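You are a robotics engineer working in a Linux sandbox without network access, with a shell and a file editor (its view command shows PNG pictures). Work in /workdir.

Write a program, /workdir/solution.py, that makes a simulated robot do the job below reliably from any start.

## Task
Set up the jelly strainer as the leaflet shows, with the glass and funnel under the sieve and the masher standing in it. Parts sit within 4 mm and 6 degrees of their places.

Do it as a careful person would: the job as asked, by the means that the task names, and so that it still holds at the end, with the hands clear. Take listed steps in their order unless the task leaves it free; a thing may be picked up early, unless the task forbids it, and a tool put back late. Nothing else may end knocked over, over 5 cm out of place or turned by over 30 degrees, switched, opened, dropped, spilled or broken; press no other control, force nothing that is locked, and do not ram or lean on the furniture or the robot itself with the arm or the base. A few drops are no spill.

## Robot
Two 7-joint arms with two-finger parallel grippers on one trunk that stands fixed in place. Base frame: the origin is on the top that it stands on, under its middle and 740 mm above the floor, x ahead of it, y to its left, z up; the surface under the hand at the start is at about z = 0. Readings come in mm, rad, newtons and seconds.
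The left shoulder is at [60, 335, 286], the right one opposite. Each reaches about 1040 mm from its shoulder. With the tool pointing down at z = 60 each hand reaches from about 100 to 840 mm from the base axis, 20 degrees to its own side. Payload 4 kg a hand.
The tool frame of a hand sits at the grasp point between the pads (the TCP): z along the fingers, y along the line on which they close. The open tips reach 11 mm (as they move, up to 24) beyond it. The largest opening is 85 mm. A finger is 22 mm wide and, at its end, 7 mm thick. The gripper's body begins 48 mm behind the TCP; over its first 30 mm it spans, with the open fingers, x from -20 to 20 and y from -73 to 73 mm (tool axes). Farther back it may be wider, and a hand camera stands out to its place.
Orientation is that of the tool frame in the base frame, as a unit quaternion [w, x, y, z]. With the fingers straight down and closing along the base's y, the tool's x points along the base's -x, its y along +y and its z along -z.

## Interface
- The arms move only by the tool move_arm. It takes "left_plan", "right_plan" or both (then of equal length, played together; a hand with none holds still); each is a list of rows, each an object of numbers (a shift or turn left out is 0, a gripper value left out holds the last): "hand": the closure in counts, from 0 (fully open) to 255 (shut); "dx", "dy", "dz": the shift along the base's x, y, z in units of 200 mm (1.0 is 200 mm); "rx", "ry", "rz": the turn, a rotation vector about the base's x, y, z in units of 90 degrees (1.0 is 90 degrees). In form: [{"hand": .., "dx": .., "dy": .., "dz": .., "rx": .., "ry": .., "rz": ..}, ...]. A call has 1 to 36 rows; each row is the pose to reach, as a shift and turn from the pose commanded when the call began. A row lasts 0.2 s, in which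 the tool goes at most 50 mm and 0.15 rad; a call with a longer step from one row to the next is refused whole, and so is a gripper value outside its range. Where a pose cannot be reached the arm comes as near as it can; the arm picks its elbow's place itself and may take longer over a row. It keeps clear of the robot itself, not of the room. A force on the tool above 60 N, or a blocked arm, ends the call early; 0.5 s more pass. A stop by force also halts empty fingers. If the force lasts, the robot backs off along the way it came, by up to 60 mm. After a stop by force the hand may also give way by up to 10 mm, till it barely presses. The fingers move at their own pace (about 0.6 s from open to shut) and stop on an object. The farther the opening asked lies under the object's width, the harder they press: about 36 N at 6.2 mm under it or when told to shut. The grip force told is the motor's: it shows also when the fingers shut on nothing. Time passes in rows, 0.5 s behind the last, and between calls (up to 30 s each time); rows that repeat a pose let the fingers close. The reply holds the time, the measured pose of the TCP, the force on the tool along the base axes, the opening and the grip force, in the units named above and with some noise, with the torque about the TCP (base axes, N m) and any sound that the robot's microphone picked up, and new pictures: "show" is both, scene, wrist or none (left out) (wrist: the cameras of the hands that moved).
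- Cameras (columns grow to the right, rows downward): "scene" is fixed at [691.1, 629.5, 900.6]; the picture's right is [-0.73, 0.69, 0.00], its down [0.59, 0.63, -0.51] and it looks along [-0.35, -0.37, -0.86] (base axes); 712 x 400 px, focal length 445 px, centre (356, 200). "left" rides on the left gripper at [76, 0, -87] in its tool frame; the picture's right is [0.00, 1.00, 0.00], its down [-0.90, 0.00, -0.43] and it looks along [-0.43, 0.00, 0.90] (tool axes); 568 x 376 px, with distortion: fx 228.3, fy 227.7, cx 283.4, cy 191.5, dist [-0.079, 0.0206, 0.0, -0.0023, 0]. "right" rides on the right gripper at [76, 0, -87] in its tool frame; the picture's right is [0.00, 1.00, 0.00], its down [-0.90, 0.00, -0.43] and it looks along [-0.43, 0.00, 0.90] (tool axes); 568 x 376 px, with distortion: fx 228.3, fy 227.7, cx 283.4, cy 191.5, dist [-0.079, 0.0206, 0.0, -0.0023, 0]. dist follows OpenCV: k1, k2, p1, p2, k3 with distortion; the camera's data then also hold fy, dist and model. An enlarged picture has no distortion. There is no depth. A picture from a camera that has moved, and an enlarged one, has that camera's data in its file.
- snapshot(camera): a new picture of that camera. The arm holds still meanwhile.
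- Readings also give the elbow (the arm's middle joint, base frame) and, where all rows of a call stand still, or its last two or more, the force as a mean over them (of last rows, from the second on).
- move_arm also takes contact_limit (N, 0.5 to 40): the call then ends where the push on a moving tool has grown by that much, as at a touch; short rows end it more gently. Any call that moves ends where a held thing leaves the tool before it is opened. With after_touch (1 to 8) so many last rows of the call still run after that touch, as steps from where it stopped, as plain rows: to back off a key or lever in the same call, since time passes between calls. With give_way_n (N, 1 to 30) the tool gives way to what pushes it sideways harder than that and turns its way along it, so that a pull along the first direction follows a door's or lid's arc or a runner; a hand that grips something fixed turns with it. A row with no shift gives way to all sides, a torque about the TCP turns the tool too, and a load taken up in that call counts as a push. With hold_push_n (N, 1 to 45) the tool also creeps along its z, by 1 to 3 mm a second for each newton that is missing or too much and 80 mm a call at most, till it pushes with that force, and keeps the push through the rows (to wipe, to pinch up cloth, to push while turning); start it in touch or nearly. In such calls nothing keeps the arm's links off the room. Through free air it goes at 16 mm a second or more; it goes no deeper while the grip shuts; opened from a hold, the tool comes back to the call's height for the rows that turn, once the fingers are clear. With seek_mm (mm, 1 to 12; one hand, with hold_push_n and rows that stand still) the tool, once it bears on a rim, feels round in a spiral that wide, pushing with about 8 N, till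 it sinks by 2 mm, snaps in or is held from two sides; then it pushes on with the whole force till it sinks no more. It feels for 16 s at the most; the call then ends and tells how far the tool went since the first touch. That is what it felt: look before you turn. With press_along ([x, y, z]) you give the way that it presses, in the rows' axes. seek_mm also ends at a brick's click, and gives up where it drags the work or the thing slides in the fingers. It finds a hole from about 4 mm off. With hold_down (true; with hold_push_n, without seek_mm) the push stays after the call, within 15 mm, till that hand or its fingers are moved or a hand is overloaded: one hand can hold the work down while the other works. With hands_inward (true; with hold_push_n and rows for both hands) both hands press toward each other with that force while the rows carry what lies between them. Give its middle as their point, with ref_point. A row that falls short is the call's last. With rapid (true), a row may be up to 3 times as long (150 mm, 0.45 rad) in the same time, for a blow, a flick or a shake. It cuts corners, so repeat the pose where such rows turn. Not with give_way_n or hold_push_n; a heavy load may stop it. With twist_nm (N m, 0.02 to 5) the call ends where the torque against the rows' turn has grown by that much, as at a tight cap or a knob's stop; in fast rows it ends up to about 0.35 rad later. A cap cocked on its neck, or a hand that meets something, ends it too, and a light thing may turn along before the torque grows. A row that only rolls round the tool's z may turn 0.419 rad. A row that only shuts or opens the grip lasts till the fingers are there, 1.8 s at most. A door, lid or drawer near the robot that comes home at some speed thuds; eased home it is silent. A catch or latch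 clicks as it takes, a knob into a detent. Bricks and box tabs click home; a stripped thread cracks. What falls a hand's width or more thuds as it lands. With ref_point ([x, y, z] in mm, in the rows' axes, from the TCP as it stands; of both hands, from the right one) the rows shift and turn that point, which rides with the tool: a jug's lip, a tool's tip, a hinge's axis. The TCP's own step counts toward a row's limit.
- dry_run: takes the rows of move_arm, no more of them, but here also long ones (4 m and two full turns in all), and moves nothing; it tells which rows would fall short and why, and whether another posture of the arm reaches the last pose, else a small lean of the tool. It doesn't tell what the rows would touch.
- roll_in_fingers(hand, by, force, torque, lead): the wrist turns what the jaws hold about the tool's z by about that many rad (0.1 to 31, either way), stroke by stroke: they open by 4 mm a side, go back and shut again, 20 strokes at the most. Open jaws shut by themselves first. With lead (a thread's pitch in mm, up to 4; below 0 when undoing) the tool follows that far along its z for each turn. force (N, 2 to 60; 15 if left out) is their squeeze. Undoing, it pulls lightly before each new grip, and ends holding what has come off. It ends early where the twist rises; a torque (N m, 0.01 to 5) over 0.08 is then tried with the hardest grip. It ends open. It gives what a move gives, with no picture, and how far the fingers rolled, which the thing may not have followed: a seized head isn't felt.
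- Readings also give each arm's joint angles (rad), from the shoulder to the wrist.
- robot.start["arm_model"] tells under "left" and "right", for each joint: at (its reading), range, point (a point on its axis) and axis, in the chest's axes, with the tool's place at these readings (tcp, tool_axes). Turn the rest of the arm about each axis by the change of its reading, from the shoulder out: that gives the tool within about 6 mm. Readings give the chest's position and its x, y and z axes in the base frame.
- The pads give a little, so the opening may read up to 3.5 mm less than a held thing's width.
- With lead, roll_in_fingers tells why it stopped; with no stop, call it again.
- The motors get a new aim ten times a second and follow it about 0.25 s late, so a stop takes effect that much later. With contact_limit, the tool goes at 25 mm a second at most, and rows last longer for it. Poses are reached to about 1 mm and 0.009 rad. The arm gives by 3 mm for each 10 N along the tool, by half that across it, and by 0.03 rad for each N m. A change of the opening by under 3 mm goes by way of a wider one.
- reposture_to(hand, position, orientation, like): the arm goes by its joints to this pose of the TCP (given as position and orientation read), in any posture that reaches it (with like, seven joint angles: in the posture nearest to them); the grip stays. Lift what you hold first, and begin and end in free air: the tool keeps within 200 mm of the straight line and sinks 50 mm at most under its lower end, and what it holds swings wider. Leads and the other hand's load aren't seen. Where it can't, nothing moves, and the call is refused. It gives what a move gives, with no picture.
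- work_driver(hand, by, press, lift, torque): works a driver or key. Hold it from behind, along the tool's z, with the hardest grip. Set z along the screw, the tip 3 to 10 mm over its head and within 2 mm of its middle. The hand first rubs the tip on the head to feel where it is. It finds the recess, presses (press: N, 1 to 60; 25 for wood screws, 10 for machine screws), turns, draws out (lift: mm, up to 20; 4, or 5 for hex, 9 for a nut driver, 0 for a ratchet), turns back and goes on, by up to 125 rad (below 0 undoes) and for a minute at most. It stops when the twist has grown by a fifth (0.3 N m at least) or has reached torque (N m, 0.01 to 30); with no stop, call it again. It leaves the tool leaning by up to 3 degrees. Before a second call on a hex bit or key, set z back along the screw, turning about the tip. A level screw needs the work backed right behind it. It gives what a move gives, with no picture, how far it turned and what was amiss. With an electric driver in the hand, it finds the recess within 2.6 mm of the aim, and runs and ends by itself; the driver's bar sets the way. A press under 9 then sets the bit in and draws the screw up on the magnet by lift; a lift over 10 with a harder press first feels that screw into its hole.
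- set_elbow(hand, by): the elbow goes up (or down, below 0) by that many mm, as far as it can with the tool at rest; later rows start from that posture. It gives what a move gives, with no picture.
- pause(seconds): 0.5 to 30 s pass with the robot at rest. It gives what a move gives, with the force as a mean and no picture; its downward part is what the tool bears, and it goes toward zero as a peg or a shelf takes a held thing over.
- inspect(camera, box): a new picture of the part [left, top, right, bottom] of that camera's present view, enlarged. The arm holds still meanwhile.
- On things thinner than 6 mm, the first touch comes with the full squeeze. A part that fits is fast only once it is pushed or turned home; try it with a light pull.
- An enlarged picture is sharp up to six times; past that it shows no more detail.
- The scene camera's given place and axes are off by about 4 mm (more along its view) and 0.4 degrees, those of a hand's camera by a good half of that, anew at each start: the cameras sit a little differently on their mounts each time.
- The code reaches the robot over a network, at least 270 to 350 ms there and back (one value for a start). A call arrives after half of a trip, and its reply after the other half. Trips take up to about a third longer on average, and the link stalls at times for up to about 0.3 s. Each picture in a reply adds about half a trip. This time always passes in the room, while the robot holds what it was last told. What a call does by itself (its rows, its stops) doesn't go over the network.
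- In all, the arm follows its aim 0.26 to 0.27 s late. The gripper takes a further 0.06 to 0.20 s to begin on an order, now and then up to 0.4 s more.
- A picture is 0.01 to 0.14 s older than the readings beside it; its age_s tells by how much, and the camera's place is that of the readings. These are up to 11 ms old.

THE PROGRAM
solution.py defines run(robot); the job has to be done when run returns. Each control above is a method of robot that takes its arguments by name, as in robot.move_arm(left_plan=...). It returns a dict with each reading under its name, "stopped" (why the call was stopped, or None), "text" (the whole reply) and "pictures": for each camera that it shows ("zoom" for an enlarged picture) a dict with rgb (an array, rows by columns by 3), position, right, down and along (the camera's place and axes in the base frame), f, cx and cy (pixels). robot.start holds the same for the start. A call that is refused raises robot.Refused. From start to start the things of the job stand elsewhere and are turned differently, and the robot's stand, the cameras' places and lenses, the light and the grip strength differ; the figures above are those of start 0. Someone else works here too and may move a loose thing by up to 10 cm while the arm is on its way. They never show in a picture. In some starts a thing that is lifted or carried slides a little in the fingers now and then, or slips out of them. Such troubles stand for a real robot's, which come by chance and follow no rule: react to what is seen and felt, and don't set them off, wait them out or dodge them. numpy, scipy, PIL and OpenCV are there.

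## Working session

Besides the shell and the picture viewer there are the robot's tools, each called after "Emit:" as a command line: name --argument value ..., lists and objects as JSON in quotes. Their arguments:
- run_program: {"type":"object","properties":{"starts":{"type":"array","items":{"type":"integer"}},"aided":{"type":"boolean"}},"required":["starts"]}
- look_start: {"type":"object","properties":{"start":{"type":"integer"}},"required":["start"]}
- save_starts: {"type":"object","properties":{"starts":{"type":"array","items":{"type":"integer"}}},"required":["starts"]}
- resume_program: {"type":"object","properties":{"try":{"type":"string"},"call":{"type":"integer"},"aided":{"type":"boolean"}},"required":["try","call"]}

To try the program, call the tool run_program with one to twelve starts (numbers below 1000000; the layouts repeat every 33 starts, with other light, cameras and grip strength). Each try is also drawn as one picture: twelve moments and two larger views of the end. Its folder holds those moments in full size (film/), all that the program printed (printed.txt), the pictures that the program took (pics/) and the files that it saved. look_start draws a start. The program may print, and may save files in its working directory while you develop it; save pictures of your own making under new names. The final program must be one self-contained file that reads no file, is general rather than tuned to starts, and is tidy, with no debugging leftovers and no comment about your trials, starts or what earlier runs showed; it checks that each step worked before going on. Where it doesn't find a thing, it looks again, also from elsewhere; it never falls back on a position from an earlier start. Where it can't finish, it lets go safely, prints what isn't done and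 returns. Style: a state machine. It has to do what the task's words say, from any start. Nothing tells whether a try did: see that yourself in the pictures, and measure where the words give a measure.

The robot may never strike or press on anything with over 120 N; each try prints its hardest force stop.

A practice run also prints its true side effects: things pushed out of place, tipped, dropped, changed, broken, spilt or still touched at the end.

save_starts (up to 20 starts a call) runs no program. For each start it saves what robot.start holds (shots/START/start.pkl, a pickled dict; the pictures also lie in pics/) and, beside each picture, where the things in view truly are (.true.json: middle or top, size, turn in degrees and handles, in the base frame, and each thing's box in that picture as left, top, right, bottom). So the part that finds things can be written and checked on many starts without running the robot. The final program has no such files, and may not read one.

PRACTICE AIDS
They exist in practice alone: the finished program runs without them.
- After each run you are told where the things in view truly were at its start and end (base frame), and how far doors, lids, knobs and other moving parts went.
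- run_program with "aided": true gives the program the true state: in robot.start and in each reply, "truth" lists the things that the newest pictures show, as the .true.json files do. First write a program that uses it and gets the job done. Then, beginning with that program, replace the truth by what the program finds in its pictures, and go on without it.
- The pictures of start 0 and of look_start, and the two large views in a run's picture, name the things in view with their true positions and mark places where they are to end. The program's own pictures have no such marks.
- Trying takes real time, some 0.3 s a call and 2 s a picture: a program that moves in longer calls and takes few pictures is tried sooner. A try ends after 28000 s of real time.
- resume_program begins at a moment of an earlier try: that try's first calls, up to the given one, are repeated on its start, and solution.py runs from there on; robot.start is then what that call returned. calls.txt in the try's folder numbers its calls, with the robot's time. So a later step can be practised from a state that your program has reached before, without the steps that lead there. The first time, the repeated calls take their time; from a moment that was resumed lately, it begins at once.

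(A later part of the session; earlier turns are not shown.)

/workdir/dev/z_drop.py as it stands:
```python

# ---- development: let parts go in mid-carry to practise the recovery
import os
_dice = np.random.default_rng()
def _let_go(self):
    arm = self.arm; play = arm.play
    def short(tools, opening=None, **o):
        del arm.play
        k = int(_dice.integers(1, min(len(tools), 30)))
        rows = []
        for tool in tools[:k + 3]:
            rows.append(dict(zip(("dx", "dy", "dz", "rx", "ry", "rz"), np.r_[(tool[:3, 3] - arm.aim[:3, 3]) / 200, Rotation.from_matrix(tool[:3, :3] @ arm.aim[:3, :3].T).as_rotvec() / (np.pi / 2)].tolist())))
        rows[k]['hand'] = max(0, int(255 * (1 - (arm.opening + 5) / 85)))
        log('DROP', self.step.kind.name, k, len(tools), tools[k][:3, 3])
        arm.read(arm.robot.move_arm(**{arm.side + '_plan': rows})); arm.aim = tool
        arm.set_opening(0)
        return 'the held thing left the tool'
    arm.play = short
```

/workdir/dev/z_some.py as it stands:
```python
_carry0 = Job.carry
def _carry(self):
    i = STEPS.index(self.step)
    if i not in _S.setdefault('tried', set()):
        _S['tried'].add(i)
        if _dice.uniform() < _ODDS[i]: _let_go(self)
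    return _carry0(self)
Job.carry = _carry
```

```bash
cd /workdir; python dev/story.py 18
```

```text
== 018_start17
42 DROP glass 5 9  433,250,180 | EXA14 m.71 l92/92 e1 @535,303,28; APP15 m.76 l92/92 e1 d1; GRA16 m.80 l92/92 e0 d0; INS17 m.66 l0/0 e1 d1; CHE19 m.54 l1/0 e1 d1; 
101 DROP funnel 7 9  396,280,162 | EXA22 m.78 l0/0 e1 @395,271,76; APP23 m.84 l0/0 e1 d2; GRA24 m.92 l0/0 e1 d0; 
138 DROP leg 8 9  444,222,235 | INS25 m.72 l4/2 e5 d25; <149 INS: leg stopped 38 mm short of its seat> INS27 m.85 l2/2 e1 d7; CHE29 m.89 l0/0 e1 d1; 
<210 APP: hoop is not where it was> EXA41 m.80 l0/0 e13 @188,158,1; APP42 m.80 l0/0 e13 d0; GRA43 m.78 l0/0 e13 d0; 
245 DROP hoop 9 11  368,214,280 | EXA44 m.82 l8/8 e13 @309,251,11; <272 APP: left arm has no clear way> EXA45 m.81 l8/8 e13 @309,252,11; <285 APP: left arm has no clear way> EXA46 m.82 l8/8 e13 @309,252,11; <298 APP: left arm has no clear way> EXA47 m.82 l8/8 e13 @309,252,11; <312 APP: left arm has no clear way> EXA48 m.83 l8/8 e13 @309,251,11; <326 APP: left arm has no clear way> EXA49 m.82 l8/8 e13 @309,252,11; <339 APP: left arm has no clear way> 
== 018_start18
49 DROP glass 3 13  538,562,181 | EXA14 m.66 l92/92 e1 @576,585,28; APP15 m.57 l92/92 e1 d0; GRA16 m.60 l92/92 e1 d1; LAY17 m.54 l90/90 e1 d1; <92 LAY: glass had to be laid down for a new grip> EXA18 m.70 l92/92 e1 @187,-42,27; APP19 m.81 l92/92 e1 d1; GRA20 m.78 l92/92 e1 d0; INS21 m.70 l0/1 e1 d2; CHE23 m.56 l0/0 e1 d0; 
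152 DROP funnel 5 8  399,239,161 | EXA26 m.48 l175/180 e2 @347,164,46; <176 APP: funnel is out of reach> EXA27 m.49 l175/180 e2 @347,164,46; <199 APP: funnel is out of reach> EXA28 m.29 l176 e? @378,286,28; <221 EXA: funnel is not where it was> EXA29 m.48 l175/180 e2 @347,164,46; <243 APP: funnel is out of reach> EXA30 m.27 l74 e? @379,261,29; <265 EXA: funnel is not where it was> EXA31 m.30 l175 e? @378,287,26; <288 EXA: funnel is not where it was> EXA32 m.24 l59 e? @685,23,20; <310 EXA: funnel is not where it was> <313 FIN: right arm has no clear way> 
== 018_start21
73 DROP funnel 7 12  201,29,253 | EXA19 m.69 l62/62 e1 @194,12,17; APP20 m.67 l62/62 e1 d0; GRA21 m.48 l62/62 e1 d1; INS22 m.70 l0/1 e1 d1; CHE24 m.69 l0/0 e1 d1; 
147 DROP leg 9 10  196,-62,234 | EXA32 m.86 l97/96 e2 @235,-32,27; APP33 m.81 l97/96 e2 d2; GRA34 m.60 l97/96 e3 d1; INS35 m.80 l1/1 e1 d4; CHE37 m.87 l0/0 e2 d1; 
226 DROP hoop 9 12  208,-34,301 | EXA45 m.34 l176 e? @253,-98,15; <250 EXA: hoop is not where it was> EXA46 m.31 l172 e? @229,-71,12; <273 EXA: hoop is not where it was> EXA47 m.27 l15 e? @279,-60,9; <298 EXA: hoop is not where it was> EXA48 m.29 l1 e? @234,-61,-6; <322 EXA: hoop is not where it was> <339 SUR: not found: hoop> <354 SUR: not found: hoop> <369 SUR: not found: hoop> 
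== 018_start6
149 DROP hoop 1 12  93,121,113 | EXA39 m.83 l0/0 e13 @99,172,0; APP40 m.85 l0/0 e13 d0; GRA41 m.82 l0/0 e13 d0; INS42 m.79 l0/0 e14 d1; CHE44 m.72 l0/0 e13 d0; 
211 DROP sieve 10 13  250,277,381 | EXA47 m.61 l66/66 e1 @291,-23,23; <239 APP: out of reach> <242 EXA: left arm has no clear way> <245 EXA: left arm has no clear way> <248 EXA: left arm has no clear way> <251 EXA: left arm has no clear way> <254 EXA: left arm has no clear way> <257 EXA: left arm has no clear way> 
```

```bash
cd /workdir; ls; ls src dev; wc -l src/*; cat dev/build.sh
```

```text
dev
pics
runs
shots
solution.py
src
start0
v
dev:
around.sh
brief.sh
build.sh
cam4r.npy
common.py
f1.py
f2.py
f3.py
fall1.py
g1.py
g2.py
g3.py
h1.py
h2.py
h3.py
h4.py
ik0.py
lib0.py
m1.py
m2.py
m3.py
m4.py
meas.py
mk2.py
mk3.py
mk4.py
mk5.py
mock.py
mockfall.py
p2.py
p3.py
p4.py
pan.py
prof.py
show.py
sol.py
story.py
summ.py
survey_run.py
tools.py
w1.py
w2.py
w3.py
z_debug.py
z_drop.py
z_explore.py
z_some.py

src:
a_head.py
b_view.py
c_motion.py
d_shapes.py
e_fit.py
f_find.py
g_bench.py
h_plan.py
i_job.py
   90 src/a_head.py
   82 src/b_view.py
  330 src/c_motion.py
  188 src/d_shapes.py
  146 src/e_fit.py
  140 src/f_find.py
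  221 src/g_bench.py
  137 src/h_plan.py
  338 src/i_job.py
 1672 total
cd /workdir/src; cat [a-y]_*.py > ../dev/sol.py
if [ "$1" = dev ]; then cat ../dev/sol.py ../dev/z_debug.py > ../solution.py; fi
if [ "$1" = final ]; then cp ../dev/sol.py ../solution.py; fi
if [ "$1" = explore ]; then cat ../dev/sol.py ../dev/z_debug.py ../dev/z_drop.py ../dev/z_explore.py > ../solution.py; fi
if [ "$1" = drop ]; then (cat ../dev/sol.py ../dev/z_debug.py ../dev/z_drop.py ../dev/z_some.py; echo "_ODDS = $2") > ../solution.py; fi
```

```bash
cd /workdir; cat src/a_head.py src/b_view.py src/c_motion.py
```

```text
"""Sets up the jelly strainer in the leaflet's order: glass, funnel, legs, hoop, sieve, masher.

Parts are found by colour and measured by fitting their outlines to enlarged hand-camera
pictures. Every move is tried first on a model of the arms. Lengths are in mm, angles in rad.
A tool pose is (x, y, z, yaw, pitch, roll); all angles 0 is fingers down, camera looking ahead.
A part's pose is a 4 x 4 frame whose origin is the middle of its underside.
"""
from collections import defaultdict
from contextlib import suppress
from dataclasses import dataclass
from enum import Enum, auto
from functools import cached_property
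from itertools import product

import cv2
import numpy as np
from scipy.ndimage import grey_dilation
from scipy.optimize import least_squares
from scipy.spatial.transform import Rotation

UP = np.array([0.0, 0.0, 1.0])
FINGERS_DOWN = np.diag([-1.0, 1.0, -1.0])
DEG = np.pi / 180


class Setback(Exception):
    """A step did not go as it should."""


# ---------------------------------------------------------------- geometry

def unit(v):
    return v / np.maximum(np.linalg.norm(v, axis=-1, keepdims=True), 1e-9)


def wrap(angle, period=2 * np.pi):
    return (angle + period / 2) % period - period / 2


def heading(angle):
    angle = np.asarray(angle, float)
    return np.stack([np.cos(angle), np.sin(angle), np.zeros_like(angle)], -1)


def frame(origin=(0, 0, 0), axes=np.eye(3)):
    result = np.eye(4)
    result[:3, :3], result[:3, 3] = axes, origin
    return result


def upright(x, y, z=0.0, yaw=0.0):
    return frame((x, y, z), Rotation.from_rotvec(UP * yaw).as_matrix())


def place(pose, points):
    return np.asarray(points, float) @ pose[:3, :3].T + pose[:3, 3]


def yaw_of(pose):
    return np.arctan2(pose[1, 0] - pose[0, 1], pose[0, 0] + pose[1, 1])


def lean_of(pose):
    return np.arccos(np.clip(pose[2, 2], -1, 1))


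def toppled(pose):
    return lean_of(pose) > 25 * DEG


def gap(a, b):
    """The level distance between the origins of two frames."""
    return np.linalg.norm(a[:2, 3] - b[:2, 3])


def tool_axes(poses):
    return Rotation.from_euler("ZYX", poses[..., 3:]).as_matrix() @ FINGERS_DOWN


def tool_frame(pose):
    return frame(pose[:3], tool_axes(np.asarray(pose, float)))


def tool_pose(tool):
    return np.r_[tool[:3, 3], Rotation.from_matrix(tool[:3, :3] @ FINGERS_DOWN).as_euler("ZYX")]


def raised(pose, by):
    return pose + np.array([0, 0, by, 0, 0, 0.0])


# ---------------------------------------------------------------- pictures

def camera_frame(picture):
    axes = np.stack([picture["right"], picture["down"], picture["along"]], 1)
    return frame(picture["position"], Rotation.from_matrix(axes).as_matrix())


def table_grid(xs, ys):
    return np.stack(np.meshgrid(xs, ys, [0.0], indexing="ij"), -1)[:, :, 0]


def corners(xs, ys, zs):
    return np.array([(x, y, z) for x in xs for y in ys for z in zs], float)


def gripper_hulls(opening):
    """Convex pieces, in the tool frame, that cover what a hand's camera sees of its gripper."""
    tip, half = tip_reach(opening), opening / 2
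    knuckle = corners((-14, 15), (half, half + 27), (tip - 60, tip - 36))
    finger = [corners((-11.3, 11.3), (half - 0.3, half + 7.8), (tip - 38, tip + 0.5)),
              np.r_[corners((-8, 8), (half + 10,), (tip - 3,)),
                    corners((-9, 9), (half + 5, half + 17), (tip - 38,))],
              np.r_[knuckle, corners((-20, 20), (half / 4 + 4, 70), (-78, -62))]]
    palm = corners((-20, 38), (-42, 42), (-86, -70))
    return finger + [piece * (1, -1, 1) for piece in finger] + [palm]


class View:
    """A picture with the frame of its camera and, from a hand, that of the tool."""

    def __init__(self, picture, camera, tool=None, opening=None):
        self.picture, self.camera, self.tool, self.opening = picture, camera, tool, opening

    def project(self, points):
        local = (np.asarray(points, float) - self.camera[:3, 3]) @ self.camera[:3, :3]
        depth = np.maximum(local[..., 2], 1.0)
        x, y = np.clip(local[..., 0] / depth, -3, 3), np.clip(local[..., 1] / depth, -3, 3)
        lens = self.picture
        if "dist" in lens:
            k1, k2, p1, p2, k3 = lens["dist"]
            r2 = x * x + y * y
            gain = 1 + r2 * (k1 + r2 * (k2 + r2 * k3))
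            x, y = (x * gain + 2 * p1 * x * y + p2 * (r2 + 2 * x * x),
                    y * gain + 2 * p2 * x * y + p1 * (r2 + 2 * y * y))
        return np.stack([lens["cx"] + lens["f"] * x, lens["cy"] + lens.get("fy", lens["f"]) * y], -1)

    @cached_property
    def unhidden(self):
        """1 where the picture shows the room, 0 at its border and on the camera's own gripper."""
        mask = np.zeros(self.picture["rgb"].shape[:2], np.float32)
        mask[3:-3, 3:-3] = 1
        for hull in gripper_hulls(self.opening) if self.opening is not None else []:
            pixels = self.project(place(self.tool, hull)).round().astype(np.int32)
            cv2.fillConvexPoly(mask, cv2.convexHull(pixels), 0)
        return cv2.erode(mask, np.ones((5, 5), np.uint8))

    @cached_property
    def smooth(self):
        return cv2.GaussianBlur(self.picture["rgb"].astype(np.float32), (0, 0), 0.7) + 12

    @cached_property
    def colour(self):
        """Logarithmic redness, blueness and brightness: light and colour cast only shift them."""
        red, green, blue = np.log(self.smooth).transpose(2, 0, 1)
        return np.dstack([red - green, blue - green, (red + green + blue) / 3])

    @staticmethod
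    def sample(image, pixels):
        """The image's values at a two-dimensional array of pixels."""
        pixels = np.clip(pixels, -9, 9999).astype(np.float32)
        return cv2.remap(image, pixels[..., 0], pixels[..., 1], cv2.INTER_LINEAR,
                         borderMode=cv2.BORDER_REPLICATE)

    @cached_property
    def table_colour(self):
        """The commonest colour of the table top in front of the robot."""
        pixels = self.project(table_grid(np.arange(0, 560, 8), np.arange(-400, 560, 8)))
        colours = self.sample(self.colour, pixels)[self.sample(self.unhidden, pixels) > 0.5]
        likeness = np.linalg.norm(colours[::20, None, :2] - colours[::4, :2], axis=-1) < 0.04
        return np.median(colours[::4][likeness[likeness.sum(1).argmax()]], axis=0)


# ---------------------------------------------------------------- obstacles

class Rod:
    """A capsule round a line segment."""

    def __init__(self, start, end, radius):
        self.start, self.radius = np.array(start, float), radius
        self.span = np.array(end, float) - self.start

    def distance(self, points):
        offset = points - self.start
        share = np.clip(offset @ self.span / max(self.span @ self.span, 1e-6), 0, 1)
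        return np.linalg.norm(offset - share[..., None] * self.span, axis=-1) - self.radius


class Slab:
    """A box of the given half sizes, grown sideways by a radius: also a cylinder."""

    def __init__(self, pose, height, half=(0, 0), radius=0.0):
        self.inverse, self.height, self.half, self.radius = np.linalg.inv(pose), height, half, radius

    def distance(self, points):
        local = place(self.inverse, points)
        side = np.linalg.norm(np.maximum(abs(local[..., :2]) - self.half, 0), axis=-1) - self.radius
        over = abs(local[..., 2] - self.height / 2) - self.height / 2
        return np.hypot(np.maximum(side, 0), np.maximum(over, 0))


def clearance(obstacles, centres, radii):
    """The least distance from each set of balls to the obstacles."""
    least = np.full(centres.shape[:-2], 1000.0)
    for obstacle in obstacles:
        least = np.minimum(least, (obstacle.distance(centres) - radii).min(-1))
    return least


MAST = [Slab(frame(), 80, radius=48), Slab(upright(-22, 0), 108, half=(100, 33)),
        Rod((0, 0, 100), (-190, 0, 650), 25), Rod((-190, 0, 650), (-130, 0, 830), 75)]


# ---------------------------------------------------------------- the arms

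FULL_OPENING = 85.0
UPPER_ARM, FOREARM, WRIST_TO_TCP = 420.8, 314.4, 309.5


def tip_reach(opening):
    """How far the finger tips stand beyond the TCP."""
    return np.sqrt(57.0 ** 2 - (opening / 2 - 5.3) ** 2) - 32.5


def hand_balls(opening):
    """Balls (x, y, z, radius) in the tool frame that cover fingers, camera and wrist."""
    tip, half = tip_reach(opening), opening / 2
    balls = [(0, 0, -105, 44), (0, 0, -150, 46), (0, 0, -200, 48), (0, 0, -250, 52),
             (82, 0, -99, 32), (50, 0, -125, 25)]
    for side in (-1, 1):
        balls += [(x, side * (half + 4), tip - 7, 7) for x in (-5, 5)]
        balls += [(0, side * (half + 6), tip - 24, 12), (0, side * (half + 12), tip - 45, 19),
                  (0, side * (half / 2 + 29), -62, 25), (0, side * 42, -90, 24),
                  (55, side * 22, -165, 30)]
    return np.array(balls, float)


def load_balls(kind, held):
    return np.c_[place(held, kind.skin), np.full(len(kind.skin), 3.0)]


class Chain:
    """The kinematics of one arm, for many postures at once."""

    def __init__(self, model, chest):
        self.zero, self.limits = np.array(model["at"]), np.array(model["range"])
        self.points, self.tcp = place(chest, model["point"]), place(chest, model["tcp"])
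        self.axes = unit(np.array(model["axis"]) @ chest[:3, :3].T)
        self.tool = Rotation.from_matrix(chest[:3, :3] @ np.array(model["tool_axes"]).T).as_matrix()
        self.shoulder = np.r_[self.points[0, :2], self.points[1, 2]]
        self.sense = np.sign(self.axes[0, 2])
        self.skew = np.cross(np.eye(3), self.axes[:, None])

    def forward(self, joints):
        """The TCP, the tool's axes, and each joint's point and axis."""
        turn, shift = np.tile(np.eye(3), (len(joints), 1, 1)), np.zeros((len(joints), 3))
        points, axes = [], []
        for point, axis, skew, angle in zip(self.points, self.axes, self.skew, (joints - self.zero).T):
            points.append(turn @ point + shift)
            axes.append(turn @ axis)
            angle = angle[:, None, None]
            turn = turn @ (np.eye(3) + np.sin(angle) * skew + (1 - np.cos(angle)) * (skew @ skew))
            shift = points[-1] - turn @ point
        return turn @ self.tcp + shift, turn @ self.tool, np.stack(points, 1), np.stack(axes, 1)

    def converge(self, joints, poses, rounds):
        """Least joint steps to the poses, as the robot takes them, and the slack left there."""
        goal = tool_axes(poses)
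        for _ in range(rounds):
            tcp, tool, points, axes = self.forward(joints)
            error = np.c_[(poses[:, :3] - tcp) / 1000,
                          Rotation.from_matrix(goal @ tool.transpose(0, 2, 1)).as_rotvec()]
            slope = np.concatenate([np.cross(axes, tcp[:, None] - points) / 1000, axes], -1)
            normal = slope.transpose(0, 2, 1) @ slope + 2e-5 * np.eye(6)
            step = (slope @ np.linalg.solve(normal, error[..., None]))[..., 0]
            size = abs(step).max(1)
            joints = joints + step / np.maximum(size / 0.6, 1)[:, None]
        room = np.minimum(joints - self.limits[:, 0], self.limits[:, 1] - joints)
        room[:, [0, 2, 4, 6]] = (room[:, [0, 2, 4, 6]] + 0.05) / 3
        nimble = np.hypot(np.sin(joints[:, 1]), 0.6 * np.cos(joints[:, 2])) / 3 - 0.01
        slack = np.min([room.min(1), (joints[:, 3] - 0.3) / 2, nimble], axis=0)
        return joints, np.where(size < 0.05, slack, -1.0)

    def bearing(self, poses):
        return np.arctan2(poses[..., 1] - self.shoulder[1], poses[..., 0] - self.shoulder[0])

    def unwound(self, poses, twist=0.0):
        """The poses with their yaw counted so that the wrist's twist is nearest to the given one."""
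        poses = np.array(poses, float)
        middle = self.bearing(poses) + np.pi + twist
        poses[..., 3] = middle + wrap(poses[..., 3] - middle)
        return poses

    def posture(self, poses):
        """Joint angles with the elbow upright, and their slack."""
        wrist = poses[:, :3] - WRIST_TO_TCP * tool_axes(poses)[:, :, 2]
        bearing, offset = self.bearing(wrist), wrist - self.shoulder
        far = np.clip(np.linalg.norm(offset, axis=1), 200, 730)
        elbow = np.arccos((far ** 2 - UPPER_ARM ** 2 - FOREARM ** 2) / (2 * UPPER_ARM * FOREARM))
        lift = np.arccos(unit(offset)[:, 2]) - np.arcsin(FOREARM * np.sin(elbow) / far)
        bend = np.pi - lift - elbow + poses[:, 4] * np.cos(poses[:, 3] - bearing)
        none = np.zeros(len(poses))
        seed = np.c_[self.sense * bearing, lift, none, elbow, none, np.maximum(bend, 0.2),
                     self.sense * wrap(poses[:, 3] - bearing - np.pi)]
        return self.converge(seed, poses, 9)

    def follow(self, joints, paths):
        """The postures along each path of poses, and each path's least slack."""
        joints, postures, slacks = np.tile(joints, (len(paths), 1)), [], []
        for poses in paths.transpose(1, 0, 2):
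            joints, slack = self.converge(joints, poses, 3)
            postures.append(joints)
            slacks.append(slack)
        return np.stack(postures, 1), np.min(slacks, 0)

    def column(self):
        foot = self.shoulder * [1, 1, 0]
        return [Rod(foot, foot + 150 * UP, 53), Rod(self.shoulder - 60 * UP, self.shoulder, 68)]

    def rods(self, joints):
        """The whole arm as an obstacle."""
        tcp, tool, points, _ = (value[0] for value in self.forward(joints[None]))
        hand = frame(tcp, tool)
        return self.column() + [
            Rod(points[1], points[3], 68), Rod(points[3], points[5], 62), Rod(points[5], tcp, 55),
            Rod(*place(hand, [(0, -45, -60), (0, 45, -60)]), 35),
            Rod(*place(hand, [(75, 0, -99), (55, 0, -165)]), 48)]

    def room(self, joints, balls, obstacles):
        """The clearance of the arm and of balls that ride on the tool, for each posture."""
        tcp, tool, points, _ = self.forward(joints.reshape(-1, 7))
        carried = tcp[:, None] + balls[:, :3] @ tool.transpose(0, 2, 1)
        limbs = np.concatenate([np.linspace(points[:, 1], points[:, 3], 5, axis=1)[:, 2:4],
                                np.linspace(points[:, 3], points[:, 5], 5, axis=1)], 1)
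        least = np.minimum(clearance(obstacles + self.column(), carried, balls[:, 3]),
                           clearance(obstacles, limbs, 62))
        upper, offset = unit(points[:, 3] - points[:, 1])[:, None], carried - points[:, None, 1]
        along = np.clip((offset * upper).sum(-1, keepdims=True), 0, UPPER_ARM)
        own = np.linalg.norm(offset - along * upper, axis=-1) - balls[:, 3] - 50
        over_table = 2 * (carried[..., 2] - balls[:, 3] - 5)[:, balls[:, 3] > 20]
        return np.min([least, own.min(1), over_table.min(1)], axis=0).reshape(joints.shape[:-1])

    def strain(self, poses, rises, balls, obstacles):
        """How awkward each pose is at the worst of these heights over it; infinite if it won't do."""
        joints, slack = self.posture(np.concatenate([raised(poses, rise) for rise in rises]))
        room, reached = np.zeros(len(slack)), slack > 0.035
        if reached.any():
            room[reached] = self.room(joints[reached], balls, obstacles)
        cost = 2000 * np.maximum(0.16 - slack, 0) + 6 * np.maximum(30 - room, 0)
        return np.where(room > 3, cost, np.inf).reshape(len(rises), -1).max(0)

    def routes(self, start, goal, floor):
        """Ways up, across and down at several heights: straight, arched, or bowed round the column."""
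        share = np.linspace(0, 1, 25)[1:, None]
        hump, ends = np.sin(np.pi * share), np.array([start, goal])
        reach, bearing = np.linalg.norm(ends[:, :2] - self.shoulder[:2], axis=1), self.bearing(ends)
        for height, arch, bow in product(floor + np.array([0, 50, 110, 170, 260]), (0, 100), (None, 0, 80, -80)):
            first, last = (raised(end, max(height - end[2], 0)) for end in ends)
            across = first + share * (last - first)
            across[:, :3] += arch * hump * UP
            if bow is not None:
                radius = reach[0] + share * (reach[1] - reach[0]) + bow * hump
                arc = heading(bearing[0] + share[:, 0] * (bearing[1] - bearing[0]))
                across[:, :2] = (self.shoulder + radius * arc)[:, :2]
            yield np.r_[np.linspace(start, first, 5), across, np.linspace(last, goal, 5)[1:]]

    def route(self, joints, start, goal, balls, obstacles, floor, sink):
        """The best clear way to the goal after which the tool can still sink by so much, or None."""
        start = self.unwound(start, self.sense * joints[6])
        paths = np.array(list(self.routes(start, self.unwound(goal), floor)))
        postures, slack = self.follow(joints, paths)
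        room = self.room(postures, balls, obstacles)
        steps = np.linalg.norm(np.diff(paths[..., :3], axis=1), axis=-1)
        cost = (steps.sum(1) + ((steps + 5) * (np.maximum(45 - room[:, 1:], 0) / 14) ** 3).sum(1)
                + 5000 * np.maximum(0.1 - slack, 0) + 500 * (abs(postures[:, -1, 2]) > 1.5))
        cost[self.converge(postures[:, -1], raised(paths[:, -1], -sink), 4)[1] < 0.03] = np.inf
        at_ends = np.minimum(room[:, 0], np.maximum(room[:, -1], 5)) - 3
        cost += 1e5 * (room.min(1) < np.minimum(at_ends, 8))
        cost[(slack < 0.012) | (room.min(1) < np.minimum(at_ends, 2))] = np.inf
        best = cost.argmin()
        return paths[best] if np.isfinite(cost[best]) else None


class Arm:
    """One arm with its gripper and camera."""

    def __init__(self, robot, side):
        start = robot.start
        chest = frame(start["chest position"], np.array(start["chest axes"]).T)
        self.robot, self.side = robot, side
        self.chain = Chain(start["arm_model"][side], chest)
        self.outward = np.sign(self.chain.shoulder[1])
        self.rests = np.array([(*(self.chain.shoulder + 230 * heading(bearing))[:2], 400, np.pi + bearing, 0, 0)
                               for bearing in self.outward * np.array([0, 35, 70, 100, -30]) * DEG])
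        self.load = self.held = None  # the kind of part in the fingers, and its frame in the tool's
        self.read(start)
        self.aim = self.tool
        self.lens = start["pictures"][side]
        self.told_mount = np.linalg.inv(self.tool) @ camera_frame(self.lens)
        self.mount, self.calibrated = self.told_mount, False

    def read(self, reply):
        w, x, y, z = reply[f"{self.side}_orientation"]
        self.tool = frame(reply[f"{self.side}_position"], Rotation.from_quat([x, y, z, w]).as_matrix())
        self.joints = np.array(reply[f"{self.side}_joint angles"])
        self.opening = reply[f"{self.side}_gripper_width"]
        self.force = np.array(reply.get(f"{self.side}_mean force", reply[f"{self.side}_contact_force"]))

    @property
    def pose(self):
        return tool_pose(self.tool)

    def balls(self):
        balls = hand_balls(self.opening)
        return np.r_[balls, load_balls(self.load, self.held)] if self.load else balls

    def play(self, tools, opening=None, **options):
        """Runs through tool frames, one to a row. Returns why it ended early, or None."""
        for first in range(0, len(tools), 36):
            rows = []
            for tool in tools[first:first + 36]:
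                shift = (tool[:3, 3] - self.aim[:3, 3]) / 200
                turn = Rotation.from_matrix(tool[:3, :3] @ self.aim[:3, :3].T).as_rotvec() / (np.pi / 2)
                rows.append(dict(zip(("dx", "dy", "dz", "rx", "ry", "rz"), np.r_[shift, turn].tolist())))
            if opening is not None:
                rows[0]["hand"] = int(np.clip(round(255 * (1 - opening / FULL_OPENING)), 0, 255))
            reply = self.robot.move_arm(**{f"{self.side}_plan": rows}, **options)
            self.read(reply)
            trouble = reply["stopped"] or ("out of reach" if "out of reach" in reply["text"] else None)
            self.aim = self.tool if trouble else tool
            if trouble:
                return trouble
        return None

    def glide(self, poses, pace=45.0, **options):
        """Moves smoothly through the poses at up to pace mm a row."""
        poses = np.vstack([tool_pose(self.aim), poses])
        poses[:, 3] = np.unwrap(poses[:, 3])
        steps = np.diff(poses, axis=0)
        rows = np.maximum(np.linalg.norm(steps[:, :3], axis=1) / pace, abs(steps[:, 3:]).sum(1) / 0.14)
        marks = np.r_[0, np.cumsum(rows + 1e-9)]
        speeds = np.r_[0.5, np.ones(int(marks[-1])), 0.5]
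        moments = np.cumsum(speeds) * marks[-1] / speeds.sum()
        samples = np.stack([np.interp(moments, marks, column) for column in poses.T], 1)
        return self.play([tool_frame(pose) for pose in samples], **options)

    def shift(self, change, **options):
        """Changes the commanded pose by so much."""
        return self.glide([tool_pose(self.aim) + np.r_[change, np.zeros(6 - len(change))]], **options)

    def settle(self, pose):
        """Corrects the commanded pose until the measured one is the wanted one."""
        for _ in range(3):
            error = pose - self.pose
            error[3:] = wrap(error[3:])
            if np.linalg.norm(error * [1, 1, 0.5, 40, 40, 40]) < 0.75:
                break
            trouble = self.shift(error, pace=4, contact_limit=6)
            if trouble:
                raise Setback(trouble)

    def set_opening(self, opening):
        return self.play([self.aim] * 2, opening)

    def rest(self):
        """Lets the arm come to rest, and reads it."""
        self.read(self.robot.pause(seconds=0.5))

    def raise_elbow(self, balls, obstacles):
        """Brings a leaning elbow upright, if there is room for it."""
        joints, slack = self.chain.posture(self.pose[None])
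        now, upright_elbow = self.chain.forward(np.r_[self.joints[None], joints])[2][:, 3]
        leaning = np.linalg.norm(upright_elbow - now) > 70 and upright_elbow[2] > now[2] + 2
        if leaning and abs(self.joints[2]) < 1.5 and slack[0] > 0 and self.chain.room(joints, balls, obstacles)[0] > 10:
            self.read(self.robot.set_elbow(hand=self.side, by=float(upright_elbow[2] - now[2] + 5)))

    def unwind(self, balls, obstacles):
        """Takes the plainest posture for the tool's present pose, if there is room for it."""
        joints, slack = self.chain.posture(self.pose[None])
        room = self.chain.room(np.linspace(self.joints, joints[0], 20), balls, obstacles)
        if slack[0] > 0 and abs(joints[0] - self.joints).max() > 0.3 and room.min() > 25:
            x, y, z, w = Rotation.from_matrix(self.tool[:3, :3]).as_quat().tolist()
            self.read(self.robot.reposture_to(hand=self.side, position=self.tool[:3, 3].tolist(),
                                              orientation=[w, x, y, z], like=joints[0].tolist()))
            self.aim = self.tool

    def view(self, picture):
        tool = camera_frame(picture) @ np.linalg.inv(self.told_mount)
        return View(picture, tool @ self.mount, tool, self.opening)

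    def look(self, points=None):
        """A new picture: the whole view, or enlarged on the given points."""
        if points is None:
            return self.view(self.robot.snapshot(camera=self.side)["pictures"][self.side])
        size = np.array(self.lens["rgb"].shape[1::-1])
        pixels = View(self.lens, self.tool @ self.mount).project(points)
        low, high = np.clip(pixels.min(0), 0, size - 60), np.clip(pixels.max(0), 60, size)
        half = np.maximum(high - low, 60) / 2
        middle = np.clip((low + high) / 2, half, size - half)
        box = [int(edge) for edge in np.r_[middle - half, middle + half]]
        return self.view(self.robot.inspect(camera=self.side, box=box)["pictures"]["zoom"])
```

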